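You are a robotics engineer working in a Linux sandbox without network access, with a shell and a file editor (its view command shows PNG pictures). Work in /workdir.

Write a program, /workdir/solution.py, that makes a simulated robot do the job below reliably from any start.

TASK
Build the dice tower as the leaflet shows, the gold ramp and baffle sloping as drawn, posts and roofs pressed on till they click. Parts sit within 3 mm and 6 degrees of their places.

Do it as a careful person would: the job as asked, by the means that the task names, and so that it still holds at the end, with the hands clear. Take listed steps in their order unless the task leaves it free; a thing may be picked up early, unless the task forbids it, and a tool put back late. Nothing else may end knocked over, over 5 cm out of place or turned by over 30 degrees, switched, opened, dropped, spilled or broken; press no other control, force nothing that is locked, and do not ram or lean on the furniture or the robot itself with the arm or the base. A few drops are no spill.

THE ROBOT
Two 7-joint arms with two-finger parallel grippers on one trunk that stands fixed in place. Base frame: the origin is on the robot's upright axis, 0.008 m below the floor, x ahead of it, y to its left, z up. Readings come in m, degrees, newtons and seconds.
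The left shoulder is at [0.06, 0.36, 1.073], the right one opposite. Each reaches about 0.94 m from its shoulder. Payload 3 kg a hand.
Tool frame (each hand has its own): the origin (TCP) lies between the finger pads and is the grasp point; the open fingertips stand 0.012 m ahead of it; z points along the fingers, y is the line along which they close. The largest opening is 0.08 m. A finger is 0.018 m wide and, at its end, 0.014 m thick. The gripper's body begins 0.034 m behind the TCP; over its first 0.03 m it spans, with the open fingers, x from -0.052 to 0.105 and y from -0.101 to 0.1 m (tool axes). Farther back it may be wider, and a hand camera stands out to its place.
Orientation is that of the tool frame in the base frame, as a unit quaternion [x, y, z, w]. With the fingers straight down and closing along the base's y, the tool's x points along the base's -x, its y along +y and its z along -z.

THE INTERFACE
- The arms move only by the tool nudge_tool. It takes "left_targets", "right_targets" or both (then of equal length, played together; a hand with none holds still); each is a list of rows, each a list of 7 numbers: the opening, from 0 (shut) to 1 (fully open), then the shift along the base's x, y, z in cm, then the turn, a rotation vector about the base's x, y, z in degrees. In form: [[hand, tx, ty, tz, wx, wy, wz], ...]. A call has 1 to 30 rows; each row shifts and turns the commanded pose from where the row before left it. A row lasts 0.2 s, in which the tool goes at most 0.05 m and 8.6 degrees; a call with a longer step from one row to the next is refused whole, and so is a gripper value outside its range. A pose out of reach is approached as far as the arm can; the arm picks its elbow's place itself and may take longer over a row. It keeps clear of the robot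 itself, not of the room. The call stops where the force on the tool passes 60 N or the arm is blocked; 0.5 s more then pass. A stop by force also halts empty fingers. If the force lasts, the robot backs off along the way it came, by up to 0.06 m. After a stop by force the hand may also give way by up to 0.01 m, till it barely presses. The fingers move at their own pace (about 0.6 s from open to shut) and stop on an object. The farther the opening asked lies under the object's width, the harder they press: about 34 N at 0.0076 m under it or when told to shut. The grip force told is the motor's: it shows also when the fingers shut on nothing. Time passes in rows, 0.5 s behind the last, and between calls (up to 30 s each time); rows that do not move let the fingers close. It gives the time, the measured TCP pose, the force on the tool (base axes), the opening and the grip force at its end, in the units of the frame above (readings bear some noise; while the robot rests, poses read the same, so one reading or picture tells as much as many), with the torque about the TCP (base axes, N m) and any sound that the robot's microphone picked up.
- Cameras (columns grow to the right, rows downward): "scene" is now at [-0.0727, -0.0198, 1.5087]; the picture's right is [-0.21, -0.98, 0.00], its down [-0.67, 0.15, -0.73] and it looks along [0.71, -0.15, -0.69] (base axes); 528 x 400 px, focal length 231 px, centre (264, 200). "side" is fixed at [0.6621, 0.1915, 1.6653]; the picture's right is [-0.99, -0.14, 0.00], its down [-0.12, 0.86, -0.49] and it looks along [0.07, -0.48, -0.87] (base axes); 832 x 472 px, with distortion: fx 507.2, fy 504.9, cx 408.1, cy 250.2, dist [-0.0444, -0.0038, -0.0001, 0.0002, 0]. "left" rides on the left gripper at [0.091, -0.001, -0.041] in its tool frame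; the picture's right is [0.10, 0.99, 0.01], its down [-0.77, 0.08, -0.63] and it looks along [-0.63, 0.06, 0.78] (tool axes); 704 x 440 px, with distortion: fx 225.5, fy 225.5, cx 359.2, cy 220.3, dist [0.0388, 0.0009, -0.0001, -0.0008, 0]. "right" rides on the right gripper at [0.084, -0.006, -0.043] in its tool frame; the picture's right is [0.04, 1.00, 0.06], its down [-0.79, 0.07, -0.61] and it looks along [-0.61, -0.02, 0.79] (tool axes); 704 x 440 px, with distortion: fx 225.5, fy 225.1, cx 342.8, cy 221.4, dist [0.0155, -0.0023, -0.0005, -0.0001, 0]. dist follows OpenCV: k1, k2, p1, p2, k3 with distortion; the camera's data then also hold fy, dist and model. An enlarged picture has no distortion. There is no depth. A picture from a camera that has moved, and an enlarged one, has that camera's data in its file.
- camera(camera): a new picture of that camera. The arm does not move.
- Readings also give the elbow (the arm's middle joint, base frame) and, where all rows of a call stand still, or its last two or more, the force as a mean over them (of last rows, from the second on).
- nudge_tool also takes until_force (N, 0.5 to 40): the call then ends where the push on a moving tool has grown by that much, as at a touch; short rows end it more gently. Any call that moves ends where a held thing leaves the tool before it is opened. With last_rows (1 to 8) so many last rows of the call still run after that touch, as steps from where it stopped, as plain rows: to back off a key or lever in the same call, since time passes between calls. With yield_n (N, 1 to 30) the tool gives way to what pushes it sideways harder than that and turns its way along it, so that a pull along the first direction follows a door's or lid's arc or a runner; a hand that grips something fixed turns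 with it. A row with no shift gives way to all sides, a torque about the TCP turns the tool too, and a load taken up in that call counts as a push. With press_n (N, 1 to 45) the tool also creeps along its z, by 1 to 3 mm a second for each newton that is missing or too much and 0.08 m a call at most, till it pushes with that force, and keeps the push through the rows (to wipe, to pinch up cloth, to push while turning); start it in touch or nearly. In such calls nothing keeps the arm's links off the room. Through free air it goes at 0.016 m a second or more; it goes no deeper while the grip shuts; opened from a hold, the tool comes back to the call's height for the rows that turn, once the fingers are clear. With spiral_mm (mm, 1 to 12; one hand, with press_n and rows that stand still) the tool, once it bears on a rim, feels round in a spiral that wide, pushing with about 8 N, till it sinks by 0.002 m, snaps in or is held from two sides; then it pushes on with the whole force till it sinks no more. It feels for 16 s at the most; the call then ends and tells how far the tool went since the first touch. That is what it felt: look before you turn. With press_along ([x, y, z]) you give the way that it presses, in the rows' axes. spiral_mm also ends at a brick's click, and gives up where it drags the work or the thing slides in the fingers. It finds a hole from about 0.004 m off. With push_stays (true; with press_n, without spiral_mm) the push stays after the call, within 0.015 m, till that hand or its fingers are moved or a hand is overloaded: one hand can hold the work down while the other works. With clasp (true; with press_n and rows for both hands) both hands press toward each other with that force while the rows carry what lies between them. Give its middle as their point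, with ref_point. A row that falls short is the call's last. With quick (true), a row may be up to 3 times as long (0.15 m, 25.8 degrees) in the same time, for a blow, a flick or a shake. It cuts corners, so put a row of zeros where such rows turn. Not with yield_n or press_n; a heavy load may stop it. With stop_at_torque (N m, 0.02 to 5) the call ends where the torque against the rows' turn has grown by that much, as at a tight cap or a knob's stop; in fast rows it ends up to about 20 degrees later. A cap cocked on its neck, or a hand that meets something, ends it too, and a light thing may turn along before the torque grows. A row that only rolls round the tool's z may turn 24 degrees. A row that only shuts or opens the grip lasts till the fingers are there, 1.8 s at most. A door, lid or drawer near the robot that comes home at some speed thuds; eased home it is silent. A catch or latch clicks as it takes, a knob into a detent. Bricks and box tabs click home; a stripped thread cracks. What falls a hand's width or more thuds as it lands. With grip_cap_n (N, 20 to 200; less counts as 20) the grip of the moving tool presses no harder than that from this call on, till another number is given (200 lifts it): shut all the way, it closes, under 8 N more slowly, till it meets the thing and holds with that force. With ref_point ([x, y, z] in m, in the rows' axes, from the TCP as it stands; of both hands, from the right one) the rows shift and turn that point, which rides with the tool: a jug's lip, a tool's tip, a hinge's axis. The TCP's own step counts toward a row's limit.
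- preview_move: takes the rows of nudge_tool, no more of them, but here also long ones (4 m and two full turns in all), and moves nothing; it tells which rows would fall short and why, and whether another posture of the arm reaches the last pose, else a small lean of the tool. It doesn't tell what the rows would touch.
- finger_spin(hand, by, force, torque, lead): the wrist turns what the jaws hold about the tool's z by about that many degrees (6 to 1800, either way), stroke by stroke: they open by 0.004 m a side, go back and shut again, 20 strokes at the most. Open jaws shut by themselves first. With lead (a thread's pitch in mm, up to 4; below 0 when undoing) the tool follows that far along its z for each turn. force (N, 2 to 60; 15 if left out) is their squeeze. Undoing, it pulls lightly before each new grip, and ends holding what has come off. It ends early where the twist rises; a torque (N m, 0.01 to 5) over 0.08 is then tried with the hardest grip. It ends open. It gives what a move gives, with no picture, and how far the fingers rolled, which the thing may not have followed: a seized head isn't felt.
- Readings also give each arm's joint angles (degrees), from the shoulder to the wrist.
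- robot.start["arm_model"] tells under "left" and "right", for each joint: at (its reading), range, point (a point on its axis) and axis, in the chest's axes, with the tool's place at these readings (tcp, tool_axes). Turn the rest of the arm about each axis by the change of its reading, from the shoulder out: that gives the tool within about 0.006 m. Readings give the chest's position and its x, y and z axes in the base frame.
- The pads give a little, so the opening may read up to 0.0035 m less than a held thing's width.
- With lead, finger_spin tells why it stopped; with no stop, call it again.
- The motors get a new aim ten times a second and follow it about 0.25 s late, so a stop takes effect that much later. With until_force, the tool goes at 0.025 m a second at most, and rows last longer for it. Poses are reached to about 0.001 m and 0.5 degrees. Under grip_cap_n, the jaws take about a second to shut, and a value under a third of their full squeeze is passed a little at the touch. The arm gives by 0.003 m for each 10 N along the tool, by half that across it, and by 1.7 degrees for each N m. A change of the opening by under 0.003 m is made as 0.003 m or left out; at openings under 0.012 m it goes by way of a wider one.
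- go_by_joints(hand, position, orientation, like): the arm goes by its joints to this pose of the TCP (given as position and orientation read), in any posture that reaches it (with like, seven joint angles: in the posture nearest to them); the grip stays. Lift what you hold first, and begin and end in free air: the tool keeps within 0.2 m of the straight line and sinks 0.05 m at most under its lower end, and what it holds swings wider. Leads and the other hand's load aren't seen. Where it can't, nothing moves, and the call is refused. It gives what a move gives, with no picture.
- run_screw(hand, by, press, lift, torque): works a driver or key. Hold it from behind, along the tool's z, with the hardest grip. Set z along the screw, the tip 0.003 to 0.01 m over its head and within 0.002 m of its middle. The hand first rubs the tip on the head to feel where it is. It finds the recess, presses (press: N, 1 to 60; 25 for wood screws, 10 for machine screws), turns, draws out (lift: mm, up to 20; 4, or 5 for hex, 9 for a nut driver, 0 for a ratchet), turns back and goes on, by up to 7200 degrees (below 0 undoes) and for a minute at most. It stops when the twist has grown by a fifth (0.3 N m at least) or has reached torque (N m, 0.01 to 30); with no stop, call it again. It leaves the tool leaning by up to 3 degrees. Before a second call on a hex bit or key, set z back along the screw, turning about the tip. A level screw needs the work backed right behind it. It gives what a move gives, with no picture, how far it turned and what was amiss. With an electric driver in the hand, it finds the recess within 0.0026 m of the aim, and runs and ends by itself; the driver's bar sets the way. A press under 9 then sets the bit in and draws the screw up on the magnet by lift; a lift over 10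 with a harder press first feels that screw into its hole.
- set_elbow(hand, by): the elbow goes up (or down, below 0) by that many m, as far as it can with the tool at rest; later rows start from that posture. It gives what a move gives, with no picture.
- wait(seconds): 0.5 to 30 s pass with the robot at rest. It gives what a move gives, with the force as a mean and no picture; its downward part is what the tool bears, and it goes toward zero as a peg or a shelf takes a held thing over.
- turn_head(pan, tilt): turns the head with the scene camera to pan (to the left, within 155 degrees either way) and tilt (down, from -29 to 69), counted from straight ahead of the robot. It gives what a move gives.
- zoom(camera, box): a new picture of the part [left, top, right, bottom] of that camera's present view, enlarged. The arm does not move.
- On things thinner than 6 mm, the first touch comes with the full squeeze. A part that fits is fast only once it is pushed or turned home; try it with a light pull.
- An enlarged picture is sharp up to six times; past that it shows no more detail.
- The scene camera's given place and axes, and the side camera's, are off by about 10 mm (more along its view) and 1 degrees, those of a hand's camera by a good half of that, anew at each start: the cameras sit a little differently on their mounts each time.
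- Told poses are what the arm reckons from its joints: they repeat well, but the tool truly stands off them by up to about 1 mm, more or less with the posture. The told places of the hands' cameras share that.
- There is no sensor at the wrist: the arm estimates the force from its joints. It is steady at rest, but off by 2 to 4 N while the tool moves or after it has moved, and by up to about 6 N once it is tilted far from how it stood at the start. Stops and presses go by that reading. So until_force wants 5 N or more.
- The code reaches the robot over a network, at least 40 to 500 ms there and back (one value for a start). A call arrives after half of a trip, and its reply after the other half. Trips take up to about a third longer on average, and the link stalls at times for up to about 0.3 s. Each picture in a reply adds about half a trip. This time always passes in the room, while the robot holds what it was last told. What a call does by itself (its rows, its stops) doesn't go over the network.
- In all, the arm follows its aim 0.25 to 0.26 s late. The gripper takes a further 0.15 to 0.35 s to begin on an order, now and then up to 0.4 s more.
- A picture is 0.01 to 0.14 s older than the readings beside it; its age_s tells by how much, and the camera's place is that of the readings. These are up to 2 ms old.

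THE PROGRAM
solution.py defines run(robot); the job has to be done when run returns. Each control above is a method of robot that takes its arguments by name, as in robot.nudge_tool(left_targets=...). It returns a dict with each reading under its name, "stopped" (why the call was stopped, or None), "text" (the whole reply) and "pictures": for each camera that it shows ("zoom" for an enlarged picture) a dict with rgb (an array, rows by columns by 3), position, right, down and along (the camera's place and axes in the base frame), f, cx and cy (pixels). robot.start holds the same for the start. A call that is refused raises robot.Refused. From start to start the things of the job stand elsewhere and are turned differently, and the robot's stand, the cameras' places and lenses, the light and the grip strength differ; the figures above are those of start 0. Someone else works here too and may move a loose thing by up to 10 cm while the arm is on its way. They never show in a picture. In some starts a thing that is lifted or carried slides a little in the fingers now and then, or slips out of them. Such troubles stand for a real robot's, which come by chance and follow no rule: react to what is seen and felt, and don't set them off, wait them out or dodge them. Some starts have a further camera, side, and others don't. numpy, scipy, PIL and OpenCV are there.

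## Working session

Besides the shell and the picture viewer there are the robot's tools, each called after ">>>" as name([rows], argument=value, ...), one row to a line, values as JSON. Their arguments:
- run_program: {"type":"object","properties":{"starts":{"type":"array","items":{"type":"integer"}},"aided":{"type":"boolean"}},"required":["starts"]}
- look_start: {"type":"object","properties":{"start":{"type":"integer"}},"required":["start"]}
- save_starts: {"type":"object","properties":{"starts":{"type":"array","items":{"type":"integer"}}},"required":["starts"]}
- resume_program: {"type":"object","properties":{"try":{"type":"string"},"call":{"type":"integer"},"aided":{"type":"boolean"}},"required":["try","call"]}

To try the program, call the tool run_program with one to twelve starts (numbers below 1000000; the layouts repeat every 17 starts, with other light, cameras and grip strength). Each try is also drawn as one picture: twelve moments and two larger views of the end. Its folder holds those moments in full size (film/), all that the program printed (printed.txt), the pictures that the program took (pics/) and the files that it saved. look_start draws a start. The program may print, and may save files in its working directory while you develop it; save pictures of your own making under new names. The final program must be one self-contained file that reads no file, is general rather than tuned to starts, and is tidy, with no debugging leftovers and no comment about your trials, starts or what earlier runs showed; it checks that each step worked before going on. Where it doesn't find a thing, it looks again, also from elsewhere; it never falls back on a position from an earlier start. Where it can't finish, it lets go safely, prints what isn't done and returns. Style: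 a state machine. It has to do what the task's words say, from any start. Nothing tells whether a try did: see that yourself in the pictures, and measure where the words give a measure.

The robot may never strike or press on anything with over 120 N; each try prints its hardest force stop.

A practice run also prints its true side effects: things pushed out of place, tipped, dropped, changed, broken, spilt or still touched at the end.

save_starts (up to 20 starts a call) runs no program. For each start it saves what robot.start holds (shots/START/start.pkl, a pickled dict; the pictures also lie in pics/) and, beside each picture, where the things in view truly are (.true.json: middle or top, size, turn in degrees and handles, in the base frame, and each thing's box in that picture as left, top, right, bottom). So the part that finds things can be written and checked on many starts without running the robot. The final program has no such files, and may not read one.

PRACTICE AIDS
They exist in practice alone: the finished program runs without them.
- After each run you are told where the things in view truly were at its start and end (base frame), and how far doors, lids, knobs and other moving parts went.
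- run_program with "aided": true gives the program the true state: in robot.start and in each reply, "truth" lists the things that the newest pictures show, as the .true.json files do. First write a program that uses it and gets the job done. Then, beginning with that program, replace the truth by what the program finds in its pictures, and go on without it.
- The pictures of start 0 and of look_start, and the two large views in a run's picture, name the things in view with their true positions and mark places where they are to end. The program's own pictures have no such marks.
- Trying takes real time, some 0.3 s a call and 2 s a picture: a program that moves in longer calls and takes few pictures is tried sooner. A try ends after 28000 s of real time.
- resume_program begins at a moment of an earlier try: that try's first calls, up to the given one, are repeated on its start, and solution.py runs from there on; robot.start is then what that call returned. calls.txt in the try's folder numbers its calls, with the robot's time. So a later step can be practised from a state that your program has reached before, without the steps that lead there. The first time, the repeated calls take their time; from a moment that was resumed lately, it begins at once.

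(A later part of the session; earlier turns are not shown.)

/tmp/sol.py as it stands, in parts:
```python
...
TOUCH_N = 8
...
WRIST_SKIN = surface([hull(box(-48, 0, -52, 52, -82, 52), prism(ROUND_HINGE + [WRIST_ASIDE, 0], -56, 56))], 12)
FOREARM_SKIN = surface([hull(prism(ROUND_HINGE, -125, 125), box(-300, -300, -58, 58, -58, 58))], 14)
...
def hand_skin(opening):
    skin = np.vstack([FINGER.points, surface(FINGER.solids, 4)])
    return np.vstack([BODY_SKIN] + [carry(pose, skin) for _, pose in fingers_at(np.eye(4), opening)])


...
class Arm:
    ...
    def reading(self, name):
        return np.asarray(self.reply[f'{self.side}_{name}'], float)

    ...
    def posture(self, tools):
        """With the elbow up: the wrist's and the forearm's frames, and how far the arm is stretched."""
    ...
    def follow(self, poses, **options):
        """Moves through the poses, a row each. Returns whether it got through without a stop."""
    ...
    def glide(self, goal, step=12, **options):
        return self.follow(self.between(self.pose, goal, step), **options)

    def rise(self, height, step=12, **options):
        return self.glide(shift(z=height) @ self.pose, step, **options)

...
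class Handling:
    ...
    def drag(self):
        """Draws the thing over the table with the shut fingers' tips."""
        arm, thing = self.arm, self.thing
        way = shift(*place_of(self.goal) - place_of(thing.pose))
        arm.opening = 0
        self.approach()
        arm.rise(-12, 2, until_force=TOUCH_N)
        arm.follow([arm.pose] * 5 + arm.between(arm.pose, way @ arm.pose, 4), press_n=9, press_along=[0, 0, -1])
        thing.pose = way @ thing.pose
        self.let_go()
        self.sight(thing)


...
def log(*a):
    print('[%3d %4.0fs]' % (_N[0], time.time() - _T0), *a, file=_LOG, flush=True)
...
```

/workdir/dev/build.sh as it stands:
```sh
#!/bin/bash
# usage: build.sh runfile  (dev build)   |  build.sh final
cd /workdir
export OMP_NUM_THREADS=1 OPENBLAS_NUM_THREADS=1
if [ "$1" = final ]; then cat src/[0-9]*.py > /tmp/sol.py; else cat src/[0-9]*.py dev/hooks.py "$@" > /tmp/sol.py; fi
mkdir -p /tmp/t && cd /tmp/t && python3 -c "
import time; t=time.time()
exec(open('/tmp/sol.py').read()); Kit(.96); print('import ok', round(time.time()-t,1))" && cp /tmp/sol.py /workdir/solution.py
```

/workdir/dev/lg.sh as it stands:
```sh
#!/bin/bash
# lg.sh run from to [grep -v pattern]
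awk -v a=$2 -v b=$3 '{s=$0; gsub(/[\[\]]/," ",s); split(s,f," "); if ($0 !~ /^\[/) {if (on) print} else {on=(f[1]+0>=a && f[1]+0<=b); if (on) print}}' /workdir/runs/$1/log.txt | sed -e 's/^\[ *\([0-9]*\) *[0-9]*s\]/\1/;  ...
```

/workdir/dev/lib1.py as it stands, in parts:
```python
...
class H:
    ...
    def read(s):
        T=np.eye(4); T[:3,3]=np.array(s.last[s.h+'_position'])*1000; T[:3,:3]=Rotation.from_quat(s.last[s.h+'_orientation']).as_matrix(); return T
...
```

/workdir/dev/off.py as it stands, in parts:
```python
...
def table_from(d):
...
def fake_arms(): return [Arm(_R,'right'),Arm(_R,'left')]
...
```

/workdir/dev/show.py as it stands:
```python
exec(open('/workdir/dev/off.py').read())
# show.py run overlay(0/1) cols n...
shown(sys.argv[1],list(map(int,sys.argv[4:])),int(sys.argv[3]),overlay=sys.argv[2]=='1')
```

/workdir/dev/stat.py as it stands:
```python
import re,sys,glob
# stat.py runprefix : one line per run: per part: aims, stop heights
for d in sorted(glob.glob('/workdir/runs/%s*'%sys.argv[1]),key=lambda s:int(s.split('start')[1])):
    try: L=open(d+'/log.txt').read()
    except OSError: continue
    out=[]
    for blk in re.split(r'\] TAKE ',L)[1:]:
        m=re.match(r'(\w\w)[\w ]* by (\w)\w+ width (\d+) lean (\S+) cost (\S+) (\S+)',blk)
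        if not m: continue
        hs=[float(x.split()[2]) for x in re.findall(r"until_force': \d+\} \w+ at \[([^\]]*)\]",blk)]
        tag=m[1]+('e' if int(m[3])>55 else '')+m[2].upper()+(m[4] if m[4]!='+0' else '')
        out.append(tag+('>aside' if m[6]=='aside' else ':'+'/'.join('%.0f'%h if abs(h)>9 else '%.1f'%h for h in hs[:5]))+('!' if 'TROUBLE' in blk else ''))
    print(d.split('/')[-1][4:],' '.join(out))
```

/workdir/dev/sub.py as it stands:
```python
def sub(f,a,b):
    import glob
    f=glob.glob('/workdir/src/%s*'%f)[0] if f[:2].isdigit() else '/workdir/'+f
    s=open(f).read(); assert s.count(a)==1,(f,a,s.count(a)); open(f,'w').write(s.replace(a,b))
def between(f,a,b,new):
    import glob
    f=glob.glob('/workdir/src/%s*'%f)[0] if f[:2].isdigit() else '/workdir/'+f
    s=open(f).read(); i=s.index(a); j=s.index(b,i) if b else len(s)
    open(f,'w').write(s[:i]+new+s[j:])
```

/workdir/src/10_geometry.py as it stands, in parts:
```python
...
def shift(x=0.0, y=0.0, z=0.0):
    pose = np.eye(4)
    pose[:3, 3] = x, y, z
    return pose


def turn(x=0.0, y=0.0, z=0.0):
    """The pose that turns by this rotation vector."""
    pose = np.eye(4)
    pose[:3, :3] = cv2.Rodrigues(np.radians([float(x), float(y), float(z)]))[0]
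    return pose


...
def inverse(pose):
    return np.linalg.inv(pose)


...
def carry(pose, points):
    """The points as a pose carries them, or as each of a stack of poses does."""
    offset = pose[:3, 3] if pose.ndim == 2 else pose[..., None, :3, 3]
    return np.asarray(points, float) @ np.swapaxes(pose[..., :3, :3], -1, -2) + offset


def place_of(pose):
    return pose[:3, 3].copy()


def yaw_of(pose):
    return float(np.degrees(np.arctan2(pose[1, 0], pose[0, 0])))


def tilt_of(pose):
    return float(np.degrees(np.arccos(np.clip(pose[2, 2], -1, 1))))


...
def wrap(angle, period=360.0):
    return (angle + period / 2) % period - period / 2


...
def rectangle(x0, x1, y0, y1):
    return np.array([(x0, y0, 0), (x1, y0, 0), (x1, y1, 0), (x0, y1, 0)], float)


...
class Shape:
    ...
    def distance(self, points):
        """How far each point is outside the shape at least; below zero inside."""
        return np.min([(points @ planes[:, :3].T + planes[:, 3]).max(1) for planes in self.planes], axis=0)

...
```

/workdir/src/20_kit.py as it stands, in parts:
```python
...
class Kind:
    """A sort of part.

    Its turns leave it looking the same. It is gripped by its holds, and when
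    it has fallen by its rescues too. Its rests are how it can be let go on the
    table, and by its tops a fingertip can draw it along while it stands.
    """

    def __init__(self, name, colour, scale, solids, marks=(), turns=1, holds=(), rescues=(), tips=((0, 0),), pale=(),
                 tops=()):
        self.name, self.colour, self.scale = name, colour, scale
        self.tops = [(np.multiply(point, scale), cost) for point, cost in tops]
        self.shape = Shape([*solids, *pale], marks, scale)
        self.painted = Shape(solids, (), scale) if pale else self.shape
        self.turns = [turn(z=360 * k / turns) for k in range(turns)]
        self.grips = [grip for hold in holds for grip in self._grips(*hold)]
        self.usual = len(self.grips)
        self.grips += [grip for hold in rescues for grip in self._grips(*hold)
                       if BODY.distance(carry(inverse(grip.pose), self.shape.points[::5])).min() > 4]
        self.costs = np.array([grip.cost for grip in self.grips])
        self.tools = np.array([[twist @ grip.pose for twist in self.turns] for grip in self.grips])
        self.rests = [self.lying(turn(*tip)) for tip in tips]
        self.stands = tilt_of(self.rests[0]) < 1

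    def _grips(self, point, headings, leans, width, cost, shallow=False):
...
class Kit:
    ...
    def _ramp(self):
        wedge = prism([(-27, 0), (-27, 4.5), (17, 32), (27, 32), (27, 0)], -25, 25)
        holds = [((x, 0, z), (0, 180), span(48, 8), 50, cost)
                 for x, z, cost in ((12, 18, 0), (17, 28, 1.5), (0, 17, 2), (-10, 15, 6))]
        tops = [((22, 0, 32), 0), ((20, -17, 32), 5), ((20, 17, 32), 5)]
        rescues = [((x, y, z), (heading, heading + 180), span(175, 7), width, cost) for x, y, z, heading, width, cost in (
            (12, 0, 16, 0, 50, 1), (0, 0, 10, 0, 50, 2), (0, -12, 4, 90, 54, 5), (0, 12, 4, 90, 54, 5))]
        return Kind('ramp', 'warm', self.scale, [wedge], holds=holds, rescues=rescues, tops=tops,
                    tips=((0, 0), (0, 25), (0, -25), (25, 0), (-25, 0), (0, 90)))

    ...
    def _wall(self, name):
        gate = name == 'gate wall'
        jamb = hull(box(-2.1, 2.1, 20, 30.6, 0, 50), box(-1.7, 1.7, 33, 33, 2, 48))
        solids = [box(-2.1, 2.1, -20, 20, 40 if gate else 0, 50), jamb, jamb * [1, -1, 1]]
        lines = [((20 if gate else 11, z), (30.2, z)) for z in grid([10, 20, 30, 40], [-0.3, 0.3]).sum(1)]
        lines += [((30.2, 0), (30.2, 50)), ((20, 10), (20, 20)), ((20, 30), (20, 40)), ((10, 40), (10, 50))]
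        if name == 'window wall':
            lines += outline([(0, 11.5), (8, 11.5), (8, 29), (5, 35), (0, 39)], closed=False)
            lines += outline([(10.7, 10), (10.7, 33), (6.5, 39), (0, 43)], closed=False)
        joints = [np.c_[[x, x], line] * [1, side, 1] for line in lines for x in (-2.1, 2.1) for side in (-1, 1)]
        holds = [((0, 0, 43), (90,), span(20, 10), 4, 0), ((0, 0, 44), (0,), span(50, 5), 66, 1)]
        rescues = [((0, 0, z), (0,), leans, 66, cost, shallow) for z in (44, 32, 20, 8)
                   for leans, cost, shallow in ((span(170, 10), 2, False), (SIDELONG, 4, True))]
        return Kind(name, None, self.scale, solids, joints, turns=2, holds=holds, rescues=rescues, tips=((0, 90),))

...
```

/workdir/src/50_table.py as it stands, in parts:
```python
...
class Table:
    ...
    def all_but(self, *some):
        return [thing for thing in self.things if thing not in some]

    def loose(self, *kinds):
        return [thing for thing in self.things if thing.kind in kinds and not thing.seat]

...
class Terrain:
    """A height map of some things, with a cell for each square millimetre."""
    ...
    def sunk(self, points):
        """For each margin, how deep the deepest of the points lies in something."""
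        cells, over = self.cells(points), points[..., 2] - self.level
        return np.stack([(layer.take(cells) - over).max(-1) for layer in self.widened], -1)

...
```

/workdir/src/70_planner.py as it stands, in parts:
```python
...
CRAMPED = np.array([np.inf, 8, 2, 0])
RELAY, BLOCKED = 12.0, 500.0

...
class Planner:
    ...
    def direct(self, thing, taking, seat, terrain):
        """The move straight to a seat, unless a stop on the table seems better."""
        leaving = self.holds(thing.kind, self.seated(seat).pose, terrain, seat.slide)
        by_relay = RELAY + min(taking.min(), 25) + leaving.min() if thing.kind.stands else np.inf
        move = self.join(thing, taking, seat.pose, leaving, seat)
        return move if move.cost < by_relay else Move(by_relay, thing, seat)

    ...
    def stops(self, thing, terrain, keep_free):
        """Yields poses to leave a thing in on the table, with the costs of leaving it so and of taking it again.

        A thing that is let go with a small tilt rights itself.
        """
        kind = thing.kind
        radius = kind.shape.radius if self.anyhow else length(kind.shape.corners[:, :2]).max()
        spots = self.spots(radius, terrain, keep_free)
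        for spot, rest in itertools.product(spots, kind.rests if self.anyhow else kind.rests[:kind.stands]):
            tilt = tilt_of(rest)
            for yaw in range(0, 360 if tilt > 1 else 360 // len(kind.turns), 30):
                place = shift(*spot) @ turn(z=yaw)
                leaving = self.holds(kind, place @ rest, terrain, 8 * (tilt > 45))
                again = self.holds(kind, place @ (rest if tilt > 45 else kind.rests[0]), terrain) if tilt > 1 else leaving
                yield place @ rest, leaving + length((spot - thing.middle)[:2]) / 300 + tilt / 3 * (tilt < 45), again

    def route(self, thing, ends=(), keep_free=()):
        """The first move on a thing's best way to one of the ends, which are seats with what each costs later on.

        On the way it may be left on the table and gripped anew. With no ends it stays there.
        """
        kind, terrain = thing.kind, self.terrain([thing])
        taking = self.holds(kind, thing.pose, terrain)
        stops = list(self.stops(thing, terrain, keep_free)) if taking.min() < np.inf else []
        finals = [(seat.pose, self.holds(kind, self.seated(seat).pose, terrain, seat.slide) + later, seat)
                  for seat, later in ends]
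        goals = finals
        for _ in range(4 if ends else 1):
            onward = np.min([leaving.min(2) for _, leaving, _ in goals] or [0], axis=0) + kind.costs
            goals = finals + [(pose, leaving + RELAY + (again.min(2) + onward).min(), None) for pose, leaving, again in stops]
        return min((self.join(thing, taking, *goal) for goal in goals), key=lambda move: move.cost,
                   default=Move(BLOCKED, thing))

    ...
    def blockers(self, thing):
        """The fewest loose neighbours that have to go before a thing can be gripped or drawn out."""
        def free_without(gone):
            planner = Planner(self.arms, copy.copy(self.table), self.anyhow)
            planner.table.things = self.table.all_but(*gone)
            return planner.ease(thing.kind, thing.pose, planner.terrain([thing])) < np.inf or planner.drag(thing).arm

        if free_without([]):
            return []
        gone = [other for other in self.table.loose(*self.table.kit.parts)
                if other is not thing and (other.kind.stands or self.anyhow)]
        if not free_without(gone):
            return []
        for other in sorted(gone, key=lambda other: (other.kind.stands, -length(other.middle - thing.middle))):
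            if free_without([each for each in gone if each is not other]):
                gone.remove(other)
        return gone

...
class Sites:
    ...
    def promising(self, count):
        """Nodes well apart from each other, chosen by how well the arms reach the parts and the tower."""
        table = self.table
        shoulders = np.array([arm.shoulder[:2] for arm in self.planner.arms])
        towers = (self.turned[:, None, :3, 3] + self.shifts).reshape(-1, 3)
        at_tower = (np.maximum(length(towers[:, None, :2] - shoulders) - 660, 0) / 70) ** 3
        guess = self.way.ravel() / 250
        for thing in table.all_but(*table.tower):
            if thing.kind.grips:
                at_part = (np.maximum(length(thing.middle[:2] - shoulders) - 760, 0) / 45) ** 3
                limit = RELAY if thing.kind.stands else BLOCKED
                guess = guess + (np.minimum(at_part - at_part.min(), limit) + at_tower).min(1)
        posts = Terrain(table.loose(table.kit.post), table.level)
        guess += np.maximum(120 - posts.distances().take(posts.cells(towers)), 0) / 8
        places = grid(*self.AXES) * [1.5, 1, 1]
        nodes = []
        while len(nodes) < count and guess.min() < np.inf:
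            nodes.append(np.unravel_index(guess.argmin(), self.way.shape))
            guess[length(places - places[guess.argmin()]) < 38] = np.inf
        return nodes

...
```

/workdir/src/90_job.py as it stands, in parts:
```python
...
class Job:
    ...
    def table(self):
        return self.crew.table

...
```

```bash
cd /workdir && cat > /tmp/e.py <<'EOF'
exec(open('/workdir/dev/sub.py').read())
sub('20','''    it has fallen by its rescues too. Its rests are how it can be let go on the
    table, and by its tops a fingertip can draw it along while it stands.''','''    it has fallen by its rescues too. Its rests are how it can be let go on the
    table, upright first, and relay is what such a stop costs. By its tops a
    fingertip can draw it along while it stands.''')
sub('20','''                 tops=()):
        self.name, self.colour, self.scale = name, colour, scale''','''                 tops=(), relay=12.0):
        self.name, self.colour, self.scale, self.relay = name, colour, scale, relay''')
sub('20','        self.stands = tilt_of(self.rests[0]) < 1\n','')
sub('20','rescues=rescues, tips=((0, 90),))','''rescues=rescues,
                    tips=((0, 0), (0, 90)), relay=40.0)''')
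sub('70','RELAY, BLOCKED = 12.0, 500.0','BLOCKED = 500.0')
sub('70','RELAY + min(taking.min(), 25) + leaving.min() if thing.kind.stands else np.inf','min(thing.kind.relay + min(taking.min(), 25) + leaving.min(), BLOCKED)')
sub('70','kind.rests[:kind.stands]','kind.rests[:1]')
sub('70','leaving + RELAY +','leaving + kind.relay +')
sub('70','''                limit = RELAY if thing.kind.stands else BLOCKED
''','')
sub('70','at_part.min(), limit)','at_part.min(), thing.kind.relay)')
sub('70','''        gone = [other for other in self.table.loose(*self.table.kit.parts)
                if other is not thing and (other.kind.stands or self.anyhow)]
        if not free_without(gone):
''','''        gone = [other for other in self.table.loose(*self.table.kit.parts) if other is not thing]
        if free_without([]) or not free_without(gone):
''')
sub('70','''        if free_without([]):
            return []
''','')
sub('70','(other.kind.stands, -length','(-other.kind.relay, -length')
EOF
python3 /tmp/e.py; (python3 dev/t_site.py 4  > /tmp/a.txt 2>&1 & python3 dev/t_site.py 14 > /tmp/b.txt 2>&1; wait); cat /tmp/a.txt /tmp/b.txt; grep -n stands src/*.py; dev/build.sh dev/run_job.py
```

```text
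4 path 4 ro:R+0/12 tow3/0 | po:R+0/13>aside0 po:R+0/13>aside0 po:R+0/13>aside0 ga:R-20/45>aside0 ra:R-32/31>aside0 ra:R+0/0 po:R+0/0 po:R+0/0 po:R+0/0 po:R+0/0 ga:R+0/0 pl:R+0/0 pl:R+0/0 pl:R+0/1 ba:R-5/4 wi:R+0/0 wi:R+0/0 wi:R+0/0 wi:R+0/0 cr:R+0/0 ro:R+0/0 ro:R+0/0 ro:R+0/0 ro:R-24/7 25s 27s
14 path 21 tow20/1 | ra:L+0/1 po:R+0/0 po:R+0/0 po:R+5/0 po:R+15/1 ga:Re-30/10 pl:R+0/0 pl:R+0/1 pl:L+0/0 ba:L-5/2 wi:R+0/0 wi:R+0/0 wi:R+10/1 wi:Le+15/4 cr:R+0/0 ro:R+0/0 ro:R+0/0 ro:R+0/0 ro:R+12/1 34s 12s
src/20_kit.py:36:    fingertip can draw it along while it stands.
src/50_table.py:69:        """What stands together with a thing, the tower or a rack with its stock; the base comes first."""
src/60_scout.py:194:        """The leaflet's card stands behind the parts, and the hands have to keep clear of it."""
src/60_scout.py:213:        """A thing of this kind, and what stands in it if it is a rack."""
src/60_scout.py:352:        """Looks at a thing and what stands with it, and corrects their place by up to about so much, if they are there."""
import ok 2.7
```

```bash
cd /workdir && cat > /tmp/e.py <<'EOF'
exec(open('/workdir/dev/sub.py').read())
sub('80','arm.rise(-12, 2, until_force=TOUCH_N)\n        arm.follow([arm.pose] * 5','arm.glide(shift(z=-8) @ thing.pose @ self.grip.pose, 2, until_force=TOUCH_N)\n        arm.follow([arm.pose] * 5')
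EOF
python3 /tmp/e.py; dev/build.sh dev/run_job.py
```

```text
import ok 2.8
```

>>> run_program(starts=[4,2,8,16], aided=true)

```text
start 4: the program ran to its end; ended at 1505 s after 749 calls; force stops 0; side effects: none; picture: runs/019_start4/film.png
truly, at the start (base frame, m): tower courtyard middle [0.712, -0.355, 0.747], turned -97.0 degrees; dice ramp middle [0.899, -0.118, 0.748], turned -77.0 degrees; gate wall middle [0.83, -0.133, 0.76], turned 76.0 degrees; window wall middle [0.589, -0.557, 0.76], turned -104.0 degrees; plain wall middle [0.788, -0.122, 0.76], turned 76.0 degrees; window wall middle [0.746, -0.112, 0.76], turned 76.0 degrees; plain wall middle [0.631, -0.567, 0.76], turned -104.0 degrees; window wall middle [0.673, -0.578, 0.76], turned -104.0 degrees; plain wall middle [0.704, -0.101, 0.76], turned 76.0 degrees; window wall middle [0.715, -0.589, 0.76], turned -104.0 degrees; dice baffle middle [0.738, 0.02, 0.747], turned -65.0 degrees; battlement crown middle [0.728, -0.748, 0.741], turned -102.0 degrees; grooved post middle [0.68, -0.198, 0.799], turned -104.0 degrees; grooved post middle [0.722, -0.209, 0.799], turned -104.0 degrees; grooved post middle [0.764, -0.219, 0.799], turned -104.0 degrees; grooved post middle [0.805, -0.23, 0.799], turned -104.0 degrees
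truly, at the end (base frame, m): tower courtyard middle [0.685, -0.337, 0.747], turned -98.0 degrees; dice ramp middle [0.729, -0.343, 0.759], turned -98.0 degrees; gate wall middle [0.692, -0.338, 0.772], turned 82.0 degrees; window wall middle [0.724, -0.38, 0.825], turned 172.0 degrees; plain wall middle [0.734, -0.306, 0.772], turned -8.0 degrees; window wall middle [0.692, -0.338, 0.825], turned 82.0 degrees; plain wall middle [0.766, -0.348, 0.772], turned -98.0 degrees; window wall middle [0.734, -0.306, 0.825], turned 172.0 degrees; plain wall middle [0.723, -0.38, 0.772], turned -8.0 degrees; window wall middle [0.766, -0.348, 0.825], turned -98.0 degrees; dice baffle middle [0.729, -0.343, 0.811], turned -98.0 degrees; battlement crown middle [0.729, -0.344, 0.86], turned -8.0 degrees; grooved post middle [0.697, -0.301, 0.801], turned -98.0 degrees; grooved post middle [0.687, -0.375, 0.801], turned -8.0 degrees; grooved post middle [0.771, -0.311, 0.801], turned -8.0 degrees; grooved post middle [0.761, -0.385, 0.801], turned -98.0 degrees
545 fingers do not hold the crown
593 fingers do not hold the crown
parts 19 calls 749 secs 1705

start 2: the program ran to its end; ended at 1529 s after 671 calls; force stops 0; side effects: none; picture: runs/019_start2/film.png
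truly, at the start (base frame, m): tower courtyard middle [0.769, 0.025, 0.751], turned -61.0 degrees; dice ramp middle [0.756, 0.439, 0.752], turned -83.0 degrees; gate wall middle [0.818, -0.2, 0.764], turned -77.0 degrees; window wall middle [0.777, -0.209, 0.764], turned -77.0 degrees; plain wall middle [0.9, -0.182, 0.764], turned 103.0 degrees; window wall middle [0.675, 0.25, 0.764], turned -77.0 degrees; plain wall middle [0.757, 0.268, 0.764], turned -77.0 degrees; window wall middle [0.859, -0.191, 0.764], turned -77.0 degrees; plain wall middle [0.716, 0.259, 0.764], turned 103.0 degrees; window wall middle [0.798, 0.277, 0.764], turned -77.0 degrees; dice baffle middle [0.604, 0.332, 0.751], turned -40.0 degrees; battlement crown middle [0.865, -0.327, 0.746], turned -67.0 degrees; grooved post middle [0.697, 0.152, 0.802], turned -77.0 degrees; grooved post middle [0.738, 0.161, 0.802], turned -77.0 degrees; grooved post middle [0.778, 0.171, 0.802], turned -77.0 degrees; grooved post middle [0.819, 0.18, 0.802], turned -77.0 degrees
truly, at the end (base frame, m): tower courtyard middle [0.6, 0.086, 0.751], turned -166.0 degrees; dice ramp middle [0.611, 0.044, 0.763], turned -166.0 degrees; gate wall middle [0.602, 0.08, 0.776], turned -166.0 degrees; window wall middle [0.62, 0.009, 0.827], turned -165.0 degrees; plain wall middle [0.575, 0.035, 0.776], turned -76.0 degrees; window wall middle [0.575, 0.035, 0.827], turned -76.0 degrees; plain wall middle [0.646, 0.053, 0.776], turned -75.0 degrees; window wall middle [0.602, 0.079, 0.827], turned 15.0 degrees; plain wall middle [0.62, 0.009, 0.776], turned 14.0 degrees; window wall middle [0.646, 0.053, 0.827], turned -76.0 degrees; dice baffle middle [0.61, 0.045, 0.814], turned -165.0 degrees; battlement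 crown middle [0.61, 0.045, 0.861], turned -76.0 degrees; grooved post middle [0.567, 0.07, 0.804], turned -76.0 degrees; grooved post middle [0.637, 0.088, 0.804], turned -166.0 degrees; grooved post middle [0.655, 0.018, 0.804], turned -166.0 degrees; grooved post middle [0.585, 0.0, 0.804], turned -166.0 degrees
326 fingers do not hold the plain wall
parts 19 calls 671 secs 1576

start 8: the program ran to its end; ended at 2400 s after 802 calls; force stops 0; side effects: none; picture: runs/019_start8/film.png
truly, at the start (base frame, m): tower courtyard middle [0.738, -0.174, 0.746], turned -99.0 degrees; dice ramp middle [0.892, 0.23, 0.747], turned -44.0 degrees; gate wall middle [0.809, -0.423, 0.759], turned -93.0 degrees; window wall middle [0.793, 0.048, 0.759], turned 87.0 degrees; plain wall middle [0.75, 0.051, 0.759], turned -93.0 degrees; window wall middle [0.835, 0.046, 0.759], turned -93.0 degrees; plain wall middle [0.682, -0.416, 0.759], turned 87.0 degrees; window wall middle [0.766, -0.421, 0.759], turned -93.0 degrees; plain wall middle [0.708, 0.053, 0.759], turned 87.0 degrees; window wall middle [0.724, -0.419, 0.759], turned 87.0 degrees; dice baffle middle [0.692, 0.186, 0.746], turned -51.0 degrees; battlement crown middle [0.854, -0.527, 0.74], turned -72.0 degrees; grooved post middle [0.702, -0.047, 0.797], turned -93.0 degrees; grooved post middle [0.745, -0.049, 0.797], turned -93.0 degrees; grooved post middle [0.787, -0.052, 0.797], turned -93.0 degrees; grooved post middle [0.829, -0.054, 0.797], turned -93.0 degrees
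truly, at the end (base frame, m): tower courtyard middle [0.605, -0.046, 0.746], turned 178.0 degrees; dice ramp middle [0.604, -0.09, 0.758], turned 178.0 degrees; gate wall middle [0.809, -0.423, 0.759], turned -93.0 degrees; window wall middle [0.793, 0.048, 0.759], turned 87.0 degrees; plain wall middle [0.75, 0.051, 0.759], turned -93.0 degrees; window wall middle [0.835, 0.046, 0.759], turned -93.0 degrees; plain wall middle [0.682, -0.416, 0.759], turned 87.0 degrees; window wall middle [0.766, -0.421, 0.759], turned -93.0 degrees; plain wall middle [0.708, 0.053, 0.759], turned 87.0 degrees; window wall middle [0.724, -0.419, 0.759], turned 87.0 degrees; dice baffle middle [0.692, 0.186, 0.746], turned -51.0 degrees; battlement crown middle [0.854, -0.527, 0.74], turned -72.0 degrees; grooved post middle [0.641, -0.054, 0.799], turned -2.0 degrees; grooved post middle [0.566, -0.125, 0.799], turned -1.0 degrees; grooved post middle [0.568, -0.052, 0.799], turned -2.0 degrees; grooved post middle [0.844, -0.061, 0.755], turned 12.0 degrees
82 courtyard does not slide all the way
223 fingers do not hold the post
268 hands find no way to fit the post
287 hands find no way to fit the post
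306 hands find no way to fit the post
325 hands find no way to fit the post
344 hands find no way to fit the post
363 hands find no way to fit the post
382 hands find no way to fit the post
401 hands find no way to fit the post
420 hands find no way to fit the post
439 hands find no way to fit the post
458 hands find no way to fit the post
477 hands find no way to fit the post
496 hands find no way to fit the post
515 hands find no way to fit the post
534 hands find no way to fit the post
553 hands find no way to fit the post
572 hands find no way to fit the post
591 hands find no way to fit the post
610 hands find no way to fit the post
629 hands find no way to fit the post
648 hands find no way to fit the post
667 hands find no way to fit the post
686 hands find no way to fit the post
705 hands find no way to fit the post
724 hands find no way to fit the post
743 hands find no way to fit the post
762 hands find no way to fit the post
781 hands find no way to fit the post
800 hands find no way to fit the post
The tower is not finished: the hands find no way to fit the post. Not fitted: post, gate wall, plain wall, plain wall, plain wall, baffle, window wall, window wall, window wall, window wall, crown, roof, roof, roof, roof.
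parts 4 calls 802 secs 2846

start 16: the program ran to its end; ended at 1547 s after 739 calls; force stops 0; side effects: none; picture: runs/019_start16/film.png
truly, at the start (base frame, m): tower courtyard middle [0.716, -0.285, 0.76], turned -101.0 degrees; dice ramp middle [0.899, 0.089, 0.761], turned -83.0 degrees; gate wall middle [0.722, -0.055, 0.773], turned -100.0 degrees; window wall middle [0.637, -0.518, 0.773], turned -100.0 degrees; plain wall middle [0.762, -0.062, 0.773], turned -100.0 degrees; window wall middle [0.718, -0.532, 0.773], turned -100.0 degrees; plain wall middle [0.678, -0.525, 0.773], turned 80.0 degrees; window wall middle [0.802, -0.07, 0.773], turned 80.0 degrees; plain wall middle [0.758, -0.539, 0.773], turned 80.0 degrees; window wall middle [0.842, -0.077, 0.773], turned 80.0 degrees; dice baffle middle [0.722, 0.049, 0.76], turned -132.0 degrees; battlement crown middle [0.74, -0.69, 0.755], turned -78.0 degrees; grooved post middle [0.704, -0.154, 0.81], turned -100.0 degrees; grooved post middle [0.744, -0.161, 0.81], turned -100.0 degrees; grooved post middle [0.784, -0.168, 0.81], turned -100.0 degrees; grooved post middle [0.824, -0.175, 0.81], turned -100.0 degrees
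truly, at the end (base frame, m): tower courtyard middle [0.594, -0.149, 0.76], turned 169.0 degrees; dice ramp middle [0.586, -0.19, 0.772], turned 169.0 degrees; gate wall middle [0.593, -0.155, 0.784], turned 169.0 degrees; window wall middle [0.58, -0.225, 0.835], turned 169.0 degrees; plain wall middle [0.621, -0.196, 0.784], turned -101.0 degrees; window wall middle [0.621, -0.196, 0.835], turned -101.0 degrees; plain wall middle [0.552, -0.183, 0.784], turned 79.0 degrees; window wall middle [0.552, -0.183, 0.835], turned 79.0 degrees; plain wall middle [0.58, -0.225, 0.784], turned 169.0 degrees; window wall middle [0.593, -0.155, 0.834], turned 169.0 degrees; dice baffle middle [0.586, -0.189, 0.822], turned 169.0 degrees; battlement crown middle [0.586, -0.19, 0.867], turned -11.0 degrees; grooved post middle [0.545, -0.218, 0.812], turned -100.0 degrees; grooved post middle [0.628, -0.162, 0.812], turned -10.0 degrees; grooved post middle [0.615, -0.231, 0.812], turned -11.0 degrees; grooved post middle [0.558, -0.149, 0.812], turned -11.0 degrees
267 fingers do not hold the plain wall
375 fingers do not hold the plain wall
595 roof is not where it was
parts 19 calls 739 secs 1754
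```

```bash
cd /workdir; python3 dev/stat.py 019; grep -h -i "seated" runs/019*/log.txt | sed 's/.*seated//; s/vs truth.*//' | sort | awk '{k=$1; $1=""; a[k]=a[k] $0} END {for (k in a) print k, a[k]}' | sed 's/wall //g'; dev/lg.sh 019_start8 70 84; dev/lg.sh 019_start8 215 268; dev/lg.sh 019_start4 535 600 'sight|likel'
```

```text
start2 raL:-0.8 poL:1.5/1.5/0.2 poL:1.4/1.5/0.6 poL:1.2/1.1/-0.1 poL+5:1.4/1.4/0.3 gaR:24 plL:98/91/24 plL:24 pleR-25:! pleR-30:84 baL-10:52/52/52/0.1 wiL:0.8 wiL:1.8 wiR:0.3 wieR+15:27 crR:-0.1 roR:0.1 roR:0.2 roR+12:0.0 roR-36:1.7
start4 roR>aside poR>aside poR>aside poR>aside gaR-20>aside raR-32>aside raR:-0.8 poR:1.4/0.1 poR:1.1/0.1 poR:1.4/-0.0 poR:1.5/0.5 gaR:26 plR:26 plR:25 plR:26 baR-5:1.1 wiR:1.8 wiR:-0.4 wiR:-0.5 wiR:1.8 crR:! crR:! crR:0.2 roR:1.4/0.1 roR:1.4/0.1 roR:-0.1 roR+12:1.5/0.4
start8 raL+8:-0.5 poR:1.6/1.6/1.4/0.5 poR:1.9/1.9/0.7 poR+5:1.4/1.4/1.5/0.2 poR+15:!
start16 raL+8:2.8/2.3/2.7 poR:1.4/1.3/0.0 poR:1.3/1.3/0.0 poR:1.2/1.1/-0.0 poR+5:1.2/1.2/-0.2 gaR:23 plR:! plR:23 pleR:80 plR:! plR:96/89/21 baL-10:0.0 wiR:-0.5 wiR:46/39/0.8 wiR+10:0.3 wieR+15:33 crR:0.2 roR:! roR:1.4/1.4/1.4/-2.1 roR:1.3/1.2/0.9/-1.2 roR:1.1/1.1/0.6/-1.1 roR:0.9/0.9/-0.5
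ramp  [0.99] [1.0] [1.0] [1.0]
crown  [0.72] [0.75] [0.85]
window  [0.73] [0.75] [0.79] [0.84] [0.8] [0.95] [0.97] [0.98] [0.99] [0.99] [0.99] [1.0]
plain  [0.68] [0.84] [0.84] [0.85] [0.88] [0.8] [0.91] [0.94] [0.97]
gate  [0.83] [0.91] [0.94]
baffle  [0.91] [0.94] [0.9]
70 sight courtyard [0.36 -0.04 0.09 0.03] 0.91 [0.91] T [0.1 -0.7 0.2] yaw 0.1 tilt 0/0.0
72 sight courtyard [-0.42 0.04 0.39 -0.01] 0.88 [0.88] T [-0.3 -0.6 0.6] yaw 0.1 tilt 0/0.0
75 grasped width 5.7/5.8 [-0.34 0. -0.32 0. 0.23 0.] [-0.5 0.6 0.9]
78 ! row 10
82 sight courtyard [1.83 -0.55 0.17 -0.35] 0.86 [0.87] T [-0.6 -0.9 0.2] yaw 0.2 tilt 0/0.0
82 TROUBLE the courtyard does not slide all the way
82 RECOVER 
216 sight post [0.67 -0.25 0.01 0.09] 0.94 [0.94] T [0.5 -0. 0.4] yaw -0.1 tilt 0/0.0
218 sight post [-0.25 -0.09 0.03 -0.01] 0.93 [0.93] T [0.7 0.1 0.4] yaw -0.1 tilt 0/0.0
221 grasped width 17.4/17.4 [0.32 0. 0.72 -0. -0.06 0.] [-1.3 -1.2 0.2]
223 ! stopped in row 4 (right hand): the held thing left the tool; the commanded pose is now the measured one
223 carry_over TROUBLE the fingers do not hold the post shares [0.93 0.93 0.84]
223 TROUBLE the fingers do not hold the post
223 RECOVER 
228 sight courtyard [-0.16 0.02 -0.1 0.04] 0.81 [0.81] T [-0.6 -1.2 -0.2] yaw 0.3 tilt 0/0.0
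229 sight courtyard [0.02 -0. -0.22 -0.03] 0.84 [0.84] T [-0.6 -1.2 -0.4] yaw 0.3 tilt 0/0.0
241 likeliest [(0.87, [844.0, -62.0, 755.0], 90)]
241 likeliest [(0.87, [844.0, -62.0, 755.0], 90)]
254 likeliest [(0.85, [844.0, -62.0, 755.0], 90)]
254 SEEK post [830. -54. 905.] [830.7 -1.2 754.9] yaw -167.9 tilt 89.9 T [-0.2 -1.2 -0.] yaw 0.1 tilt 90/89.9
257 sight crown [-0.03 0.36 0.24 -0.] 0.91 [0.91] T [-0.6 -0.3 -0.1] yaw 0.1 tilt 0/0.0
259 sight roof [0.13 -0.19 0.02 0.13] 0.89 [0.9] 
261 sight roof [-0.15 -0.15 0.03 0.17] 0.97 [0.93] 
263 sight roof [-0.25 0. -0.01 -0.39] 0.85 [0.9] 
265 sight roof [0.05 0.12 0.03 0.54] 1.0 [0.99] 
268 sight baffle [-0.14 -0.06 0.19 0.02] 0.81 [0.81] T [0.8 -0.5 -1.6] yaw -0.3 tilt 0/0.0
268 CHOOSE_SITE 
268 TROUBLE the hands find no way to fit the post
268 RECOVER 
543 grasped width 5.3/5.9 [0.73 0. 0.18 0. -0.07 0.] [1.9 -2.4 1.1]
545 ! stopped in row 5 (right hand): the held thing left the tool; the commanded pose is now the measured one
545 carry_over TROUBLE the fingers do not hold the crown shares [0.91 0.9 0.9]
545 TROUBLE the fingers do not hold the crown
545 RECOVER 
576 SEEK crown [727. -749. 874.] [727.3 -747.8 733.] yaw 167.6 tilt 0.0 T [-0.7 0.2 1.3] yaw -0.4 tilt 0/0.0
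584 CHOOSE_SITE 
584 TAKE crown by right width 6 lean +0 cost 0.0 [0. 0. 103.]
591 grasped width 5.3/5.9 [0.2 0. 0.12 0. 0.05 -0.] [1.1 -1.5 0.6]
593 ! heard: thud | stopped in row 18 (right hand): the held thing left the tool; the commanded pose is now the measured one
593 carry_over TROUBLE the fingers do not hold the crown shares [0.9 0.9 0.88]
593 TROUBLE the fingers do not hold the crown
593 RECOVER 
```

```bash
cd /workdir && cat > /tmp/s.py <<'EOF'
import glob,pickle,re,numpy as np
for d in sorted(glob.glob('/workdir/runs/01[4-9]*')):
    try: T=pickle.load(open(d+'/trace.pkl','rb')); L=open(d+'/log.txt').read()
    except OSError: continue
    for n,(name,side,k,o) in T.items():
        if o.get('stopped') and 'left the tool' in str(o['stopped']):
            g=max(int(m) for m in re.findall(r'\[ *(\d+) +\d+s\] +grasped',L) if int(m)<=n)
            part=[m[1] for m in re.findall(r'\[ *(\d+) +\d+s\] TAKE (\w+)',L) if int(m[0])<n][-1]
            print(d[-12:],n,part,'calls after',n-g,'dt %.1f'%(o['clock']-T[g][3]['clock']),((np.array(o[side+'_position'])-T[g][3][side+'_position'])*1000).round())
EOF
python3 /tmp/s.py; grep -h SEEK runs/019_start{2,4,16}/log.txt | cut -c1-170
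```

```text
s/016_start2 130 ramp calls after 2 dt 3.6 [ -0.   0. 109.]
s/016_start8 281 plain calls after 2 dt 3.1 [ -0.  -1. 141.]
/017_start16 299 plain calls after 2 dt 3.6 [ -1.   0. 147.]
/019_start16 267 plain calls after 1 dt 1.9 [-0. -0. 20.]
/019_start16 375 plain calls after 2 dt 2.9 [-0. -0. 92.]
s/019_start2 326 plain calls after 2 dt 4.1 [ -0.   0. 137.]
s/019_start4 545 crown calls after 2 dt 3.2 [ -1.   0. 132.]
s/019_start4 593 crown calls after 2 dt 5.8 [ -0. 316. 159.]
s/019_start8 223 post calls after 2 dt 2.8 [  0.  -0. 108.]
[364  870s]   SEEK plain wall [ 900. -182.  780.] [ 899.4 -181.7  740.7] yaw 12.5 tilt 4.6 vs truth [ 0.3 -0.1  0.5] yaw -0.5 tilt 5/4.6
[576 1213s]   SEEK crown [ 727. -749.  874.] [ 727.3 -747.8  733. ] yaw 167.6 tilt 0.0 vs truth [-0.7  0.2  1.3] yaw -0.4 tilt 0/0.0
[624 1408s]   SEEK crown [ 728. -429.  901.] [ 730.1 -458.2  733. ] yaw -94.6 tilt 0.0 vs truth [-0.9 -0.2  1.3] yaw -0.6 tilt 0/0.0
[298  652s]   SEEK plain wall [ 678. -526.  793.] [ 679.2 -526.   750.2] yaw -10.3 tilt 0.5 vs truth [ 1.  -1.   0.4] yaw -0.3 tilt 0/0.5
[406  903s]   SEEK plain wall [762. -63. 865.] [763.7 -57.8 756.3] yaw 169.7 tilt 12.4 vs truth [ 1.1 -0.7 -0.1] yaw -0.3 tilt 11/12.4
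[625 1416s]   SEEK roof [ 760. -388.  765.] [ 793.8 -334.4  746.3] yaw -93.2 tilt 0.0 
```

```bash
cd /workdir && python3 dev/tr.py 019_start8 76 79; cat dev/tr.py; python3 dev/show.py 019_start8 0 2 233 246
```

```text
76 r 30 0.0 [-99.7 58.2 2.5 0. -0. -43.6] -> [ 604.5 -163.3 753.9] [-1.9, -2.5, -0.6] 5.7 178.9
77 r 30 0.0 [-52.4 109.9 0. 0. 0. -39. ] -> [552.4 -54.2 754. ] [-3.1, 0.4, 1.1] 5.7 185.6
78 r 27 0.0 [ -4.2 103.7 0. 0. -0. 0. ] -> [554.1 -18. 753.6] [-2.1, 0.6, 1.6] 5.7 188.2 long as the tool got
79 r 3 0.19 [0. 0. 0. 0. 0. 0.] -> [555. -18.1 755.8] [0.3, -0.7, 1.2] 14.8 189.6
import pickle,numpy as np,sys
np.set_printoptions(suppress=True,precision=1,linewidth=200)
T=pickle.load(open('/workdir/runs/%s/trace.pkl'%sys.argv[1],'rb'))
for n in range(int(sys.argv[2]),int(sys.argv[3])+1):
    name,side,k,r=T[n]
    if side+'_position' not in r: continue
    rows=np.array(k.get(side+'_targets',[[0]*7]))
    print(' '.join(' '.join(map(str,(n,side[0],len(rows),rows[0,0].round(2),(rows[:,1:].sum(0)*[10,10,10,1,1,1]),'->',np.array(r[side+'_position'])*1000,r[side+'_contact_force'],round(r[side+'_width']*1000,1),r['clock'],r[side+'_joint angles'] if len(sys.argv)>4 else '',(r['stopped'] or '')[-20:]))).split()))
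```

View /tmp/v.png

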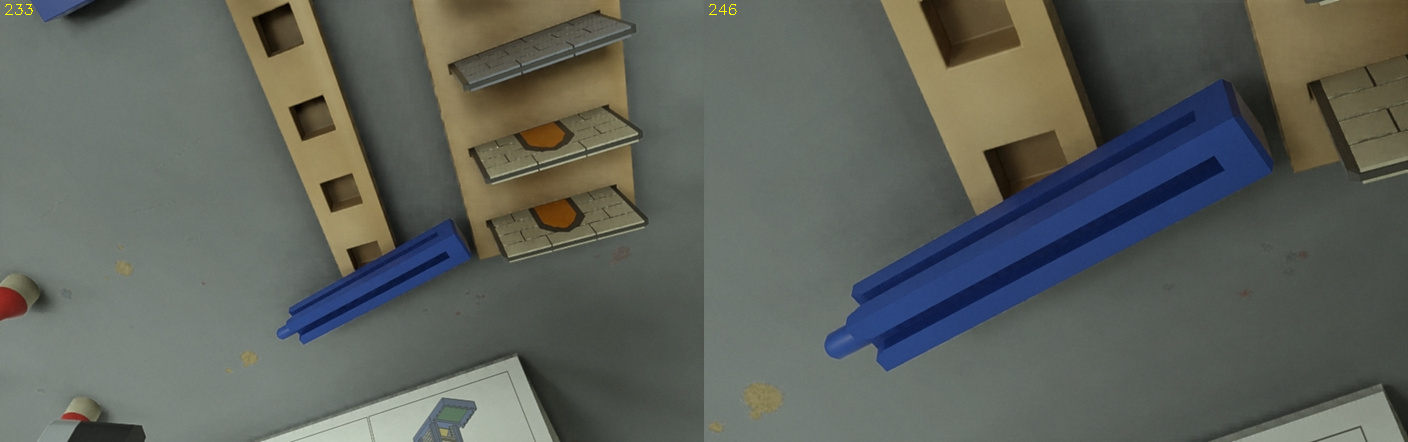

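```bash
cd /workdir && grep -h '^\[ 78' runs/019_start8/log.txt | cut -c1-300; grep -n -B3 -A3 'stopped' runs/016_start12/log.txt | head -9 | cut -c1-260; python3 dev/tr.py 019_start8 76 78 j; dev/lg.sh 019_start8 83 135 'sight|likel'; cat > /tmp/s.py <<'EOF'
exec(open('/workdir/dev/off.py').read()); arms=fake_arms()
for run in ('019_start8','016_start12'):
    T=pickle.load(open('runs/%s/trace.pkl'%run,'rb')); S=pickle.load(open('runs/%s/states.pkl'%run,'rb'))
    n=min(n for n,x in T.items() if x[3].get('stopped') and x[2].get('until_force')==16)
    t=table_from(S[min(S)]); side=T[n][1]; arm=arms[side=='left']; arm.reply=T[n][3]
    ter=Terrain(t.all_but(t.courtyard),t.level); w,f,_=arm.posture(arm.pose)
    print(run,n,place_of(arm.pose),yaw_of(arm.pose),ter.sunk(carry(arm.pose,hand_skin(6))),ter.sunk(carry(w,WRIST_SKIN)),ter.sunk(carry(f,FOREARM_SKIN)))
    print([round(float(x.kind.shape.distance(carry(inverse(x.pose)@arm.pose,hand_skin(6))).min())) for x in t.loose(t.kit.post)], carry(inverse(t.front),place_of(arm.pose)),arm.reading('joint angles'))
EOF
python3 /tmp/s.py
```

```text
[ 78  223s]    ! stopped in row 10 (right hand): the force on the tool changed by as much as was asked; 
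42-[ 75  973s]   sight courtyard [ 0.42 -0.22  0.15  0.04] [0.9  0.9  0.63] vs truth [ 0.1 -1.5  0.4] yaw 0.3 tilt 0/0.0
43-[ 77  975s]   sight courtyard [-0.48  0.48  0.21 -0.01] [0.87 0.84 0.54] vs truth [-0.5 -1.1  0.6] yaw 0.3 tilt 0/0.0
44-[ 81  979s]   grasped width 5.9/5.7 [-0.09  0.    0.17 -0.    0.34  0.  ] [-2.4  0.6  1.2]
45:[ 84  998s]    ! stopped in row 10 (right hand): the force on the tool changed by as much as was asked; 
46-[ 88 1002s]   sight courtyard [ 5.15 -0.5   0.16 -0.19] [0.88 0.59 0.49] vs truth [ 0.4 -1.8  0.4] yaw -0.3 tilt 0/0.0
47-[ 88 1003s] DRAG 
48-[ 92 1011s]   sight ramp [-0.29  2.3   0.42  0.34] [1.   1.   0.58] vs truth [ 1.   0.4 -0.3] yaw 0.3 tilt 0/0.0
49-[ 94 1014s]   sight ramp [-0.83  0.27  0.42  0.04] [0.95 0.95 0.95] vs truth [0.1 0.5 0.1] yaw 0.3 tilt 0/0.0
50:[104 1020s]    ! stopped in row 5 (left hand): the force on the tool changed by as much as was asked; 
76 r 30 0.0 [-99.7 58.2 2.5 0. -0. -43.6] -> [ 604.5 -163.3 753.9] [-1.9, -2.5, -0.6] 5.7 178.9 [4.0, 38.4, 14.4, 117.6, -19.8, 26.7, -94.4]
77 r 30 0.0 [-52.4 109.9 0. 0. 0. -39. ] -> [552.4 -54.2 754. ] [-3.1, 0.4, 1.1] 5.7 185.6 [24.4, 37.3, 6.7, 118.2, -8.6, 24.7, -50.7]
78 r 27 0.0 [ -4.2 103.7 0. 0. -0. 0. ] -> [554.1 -18. 753.6] [-2.1, 0.6, 1.6] 5.7 188.2 [27.4, 39.6, 6.8, 113.5, -8.9, 27.1, -47.9] long as the tool got
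102 CHOOSE_SITE 
102 DRAG ramp by left width 0 lean +30 cost 6.2 aside [846.3 267.8 730.4] yaw 45.8 tilt 0.0
108 ! row 6
110 SHORT [-1.3 0.6 -5.7]
112 TAKE ramp by left width 48 lean +8 cost 1.6 [0. 0. -3.]
123 grasped width 48.2/48.4 [-0.33 0. -0.14 0. 0.03 0.] [0.8 1.7 0.2]
126 in hand [-0.74 0.29 -0.34 -0.03 0.3 -0.] [0.74, 0.48, 0.78] w 48.2 T [-0. -0.1 0.4] yaw -0.1 tilt 0/0.0
130 aim: hand [-0.73 -0.07 -0.76 -0.01 0.3 -0.] tower [-0.41 -0.25 0.52 -0.02 -0.02 -0.01] [0.8, 0.44, 0.82, 0.73] T [-0.2 0.1 0.2] yaw 0.4 tilt 0/0.1
132 steered 2 [-0.15 -0.07 0.05] [0.12 -0.07 -0.02]
133 ! row 6
133 {'uf': 8} STOP at [0.36 0.46 -0.45 0.07 0.12 -0.02] F [1.2 1. 2.] w 48.2 
019_start8 78 [554.1 -18.  753.6] -91.45866559944308 [-10.98 -10.98 -10.98] [-175.47 -175.47 -175.47] [-175.22 -175.22 -175.22]
[164, 121, 79, 36] [ 14.43 120.19  23.02] [ 27.4  39.6   6.8 113.5  -8.9  27.1 -47.9]
016_start12 84 [577.4 -81.3 757.4] -81.0789425101021 [-11.18 -11.18 -11.18] [-175.48 -175.48 -175.48] [-174.82 -174.82 -174.82]
[147, 105, 63, 28] [25.65 46.47 23.28] [ 10.6  39.1  16.3 116.1 -21.1  27.4 -56.6]
```

```bash
cd /workdir && cat > /tmp/s.py <<'EOF'
exec(open('/workdir/dev/off.py').read())
for run in sorted(glob.glob('runs/01[569]*')):
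    S=pickle.load(open(run+'/states.pkl','rb')); L=open(run+'/log.txt').read()
    import re
    m=re.search(r'\[ *(\d+) +\d+s\] SLIDE',L)
    if not m: continue
    ks=[k for k in S if k>int(m[1])]
    if not ks: continue
    d=S[min(ks)]; rack=[p for n,p,_,_ in d['things'] if n=='post rack'][0]; F=shift(*place_of(rack))@turn(z=wrap(yaw_of(rack),180))
    print(run[5:],carry(inverse(F)@d['things'][0][1],rectangle(-146,56,-56,56)*d['scale'])[:,:2].round().tolist())
EOF
python3 /tmp/s.py; python3 dev/show.py 019_start8 0 2 82 86
```

```text
015_start0 [[-137.0, -224.0], [54.0, -178.0], [29.0, -71.0], [-163.0, -118.0]]
015_start5 [[-114.0, -176.0], [-115.0, 18.0], [-223.0, 18.0], [-222.0, -176.0]]
015_start6 [[-183.0, -112.0], [-11.0, -213.0], [46.0, -118.0], [-127.0, -16.0]]
015_start9 [[-87.0, -227.0], [108.0, -176.0], [79.0, -68.0], [-115.0, -119.0]]
016_start1 [[-106.0, -190.0], [-112.0, 8.0], [-222.0, 4.0], [-216.0, -193.0]]
016_start10 [[-222.0, 57.0], [-219.0, -132.0], [-114.0, -130.0], [-118.0, 59.0]]
016_start11 [[37.0, -203.0], [-55.0, -34.0], [-149.0, -86.0], [-56.0, -254.0]]
016_start12 [[-216.0, 10.0], [-182.0, -178.0], [-77.0, -160.0], [-111.0, 29.0]]
016_start13 [[-218.0, 59.0], [-226.0, -130.0], [-121.0, -135.0], [-113.0, 55.0]]
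016_start14 [[-212.0, 59.0], [-228.0, -134.0], [-121.0, -143.0], [-104.0, 50.0]]
016_start15 [[-209.0, 116.0], [-222.0, -81.0], [-113.0, -88.0], [-100.0, 109.0]]
016_start16 [[-225.0, 78.0], [-227.0, -109.0], [-123.0, -111.0], [-121.0, 77.0]]
016_start2 [[-226.0, 55.0], [-221.0, -138.0], [-114.0, -135.0], [-119.0, 58.0]]
016_start3 [[-218.0, 115.0], [-225.0, -72.0], [-121.0, -76.0], [-114.0, 112.0]]
016_start8 [[-226.0, 151.0], [-221.0, -44.0], [-113.0, -41.0], [-118.0, 154.0]]
019_start16 [[-226.0, 78.0], [-227.0, -110.0], [-123.0, -110.0], [-122.0, 77.0]]
019_start2 [[-223.0, 48.0], [-220.0, -145.0], [-113.0, -143.0], [-116.0, 50.0]]
019_start4 [[-119.0, -199.0], [78.0, -178.0], [66.0, -69.0], [-131.0, -90.0]]
019_start8 [[-218.0, 91.0], [-214.0, -105.0], [-105.0, -102.0], [-110.0, 93.0]]
```

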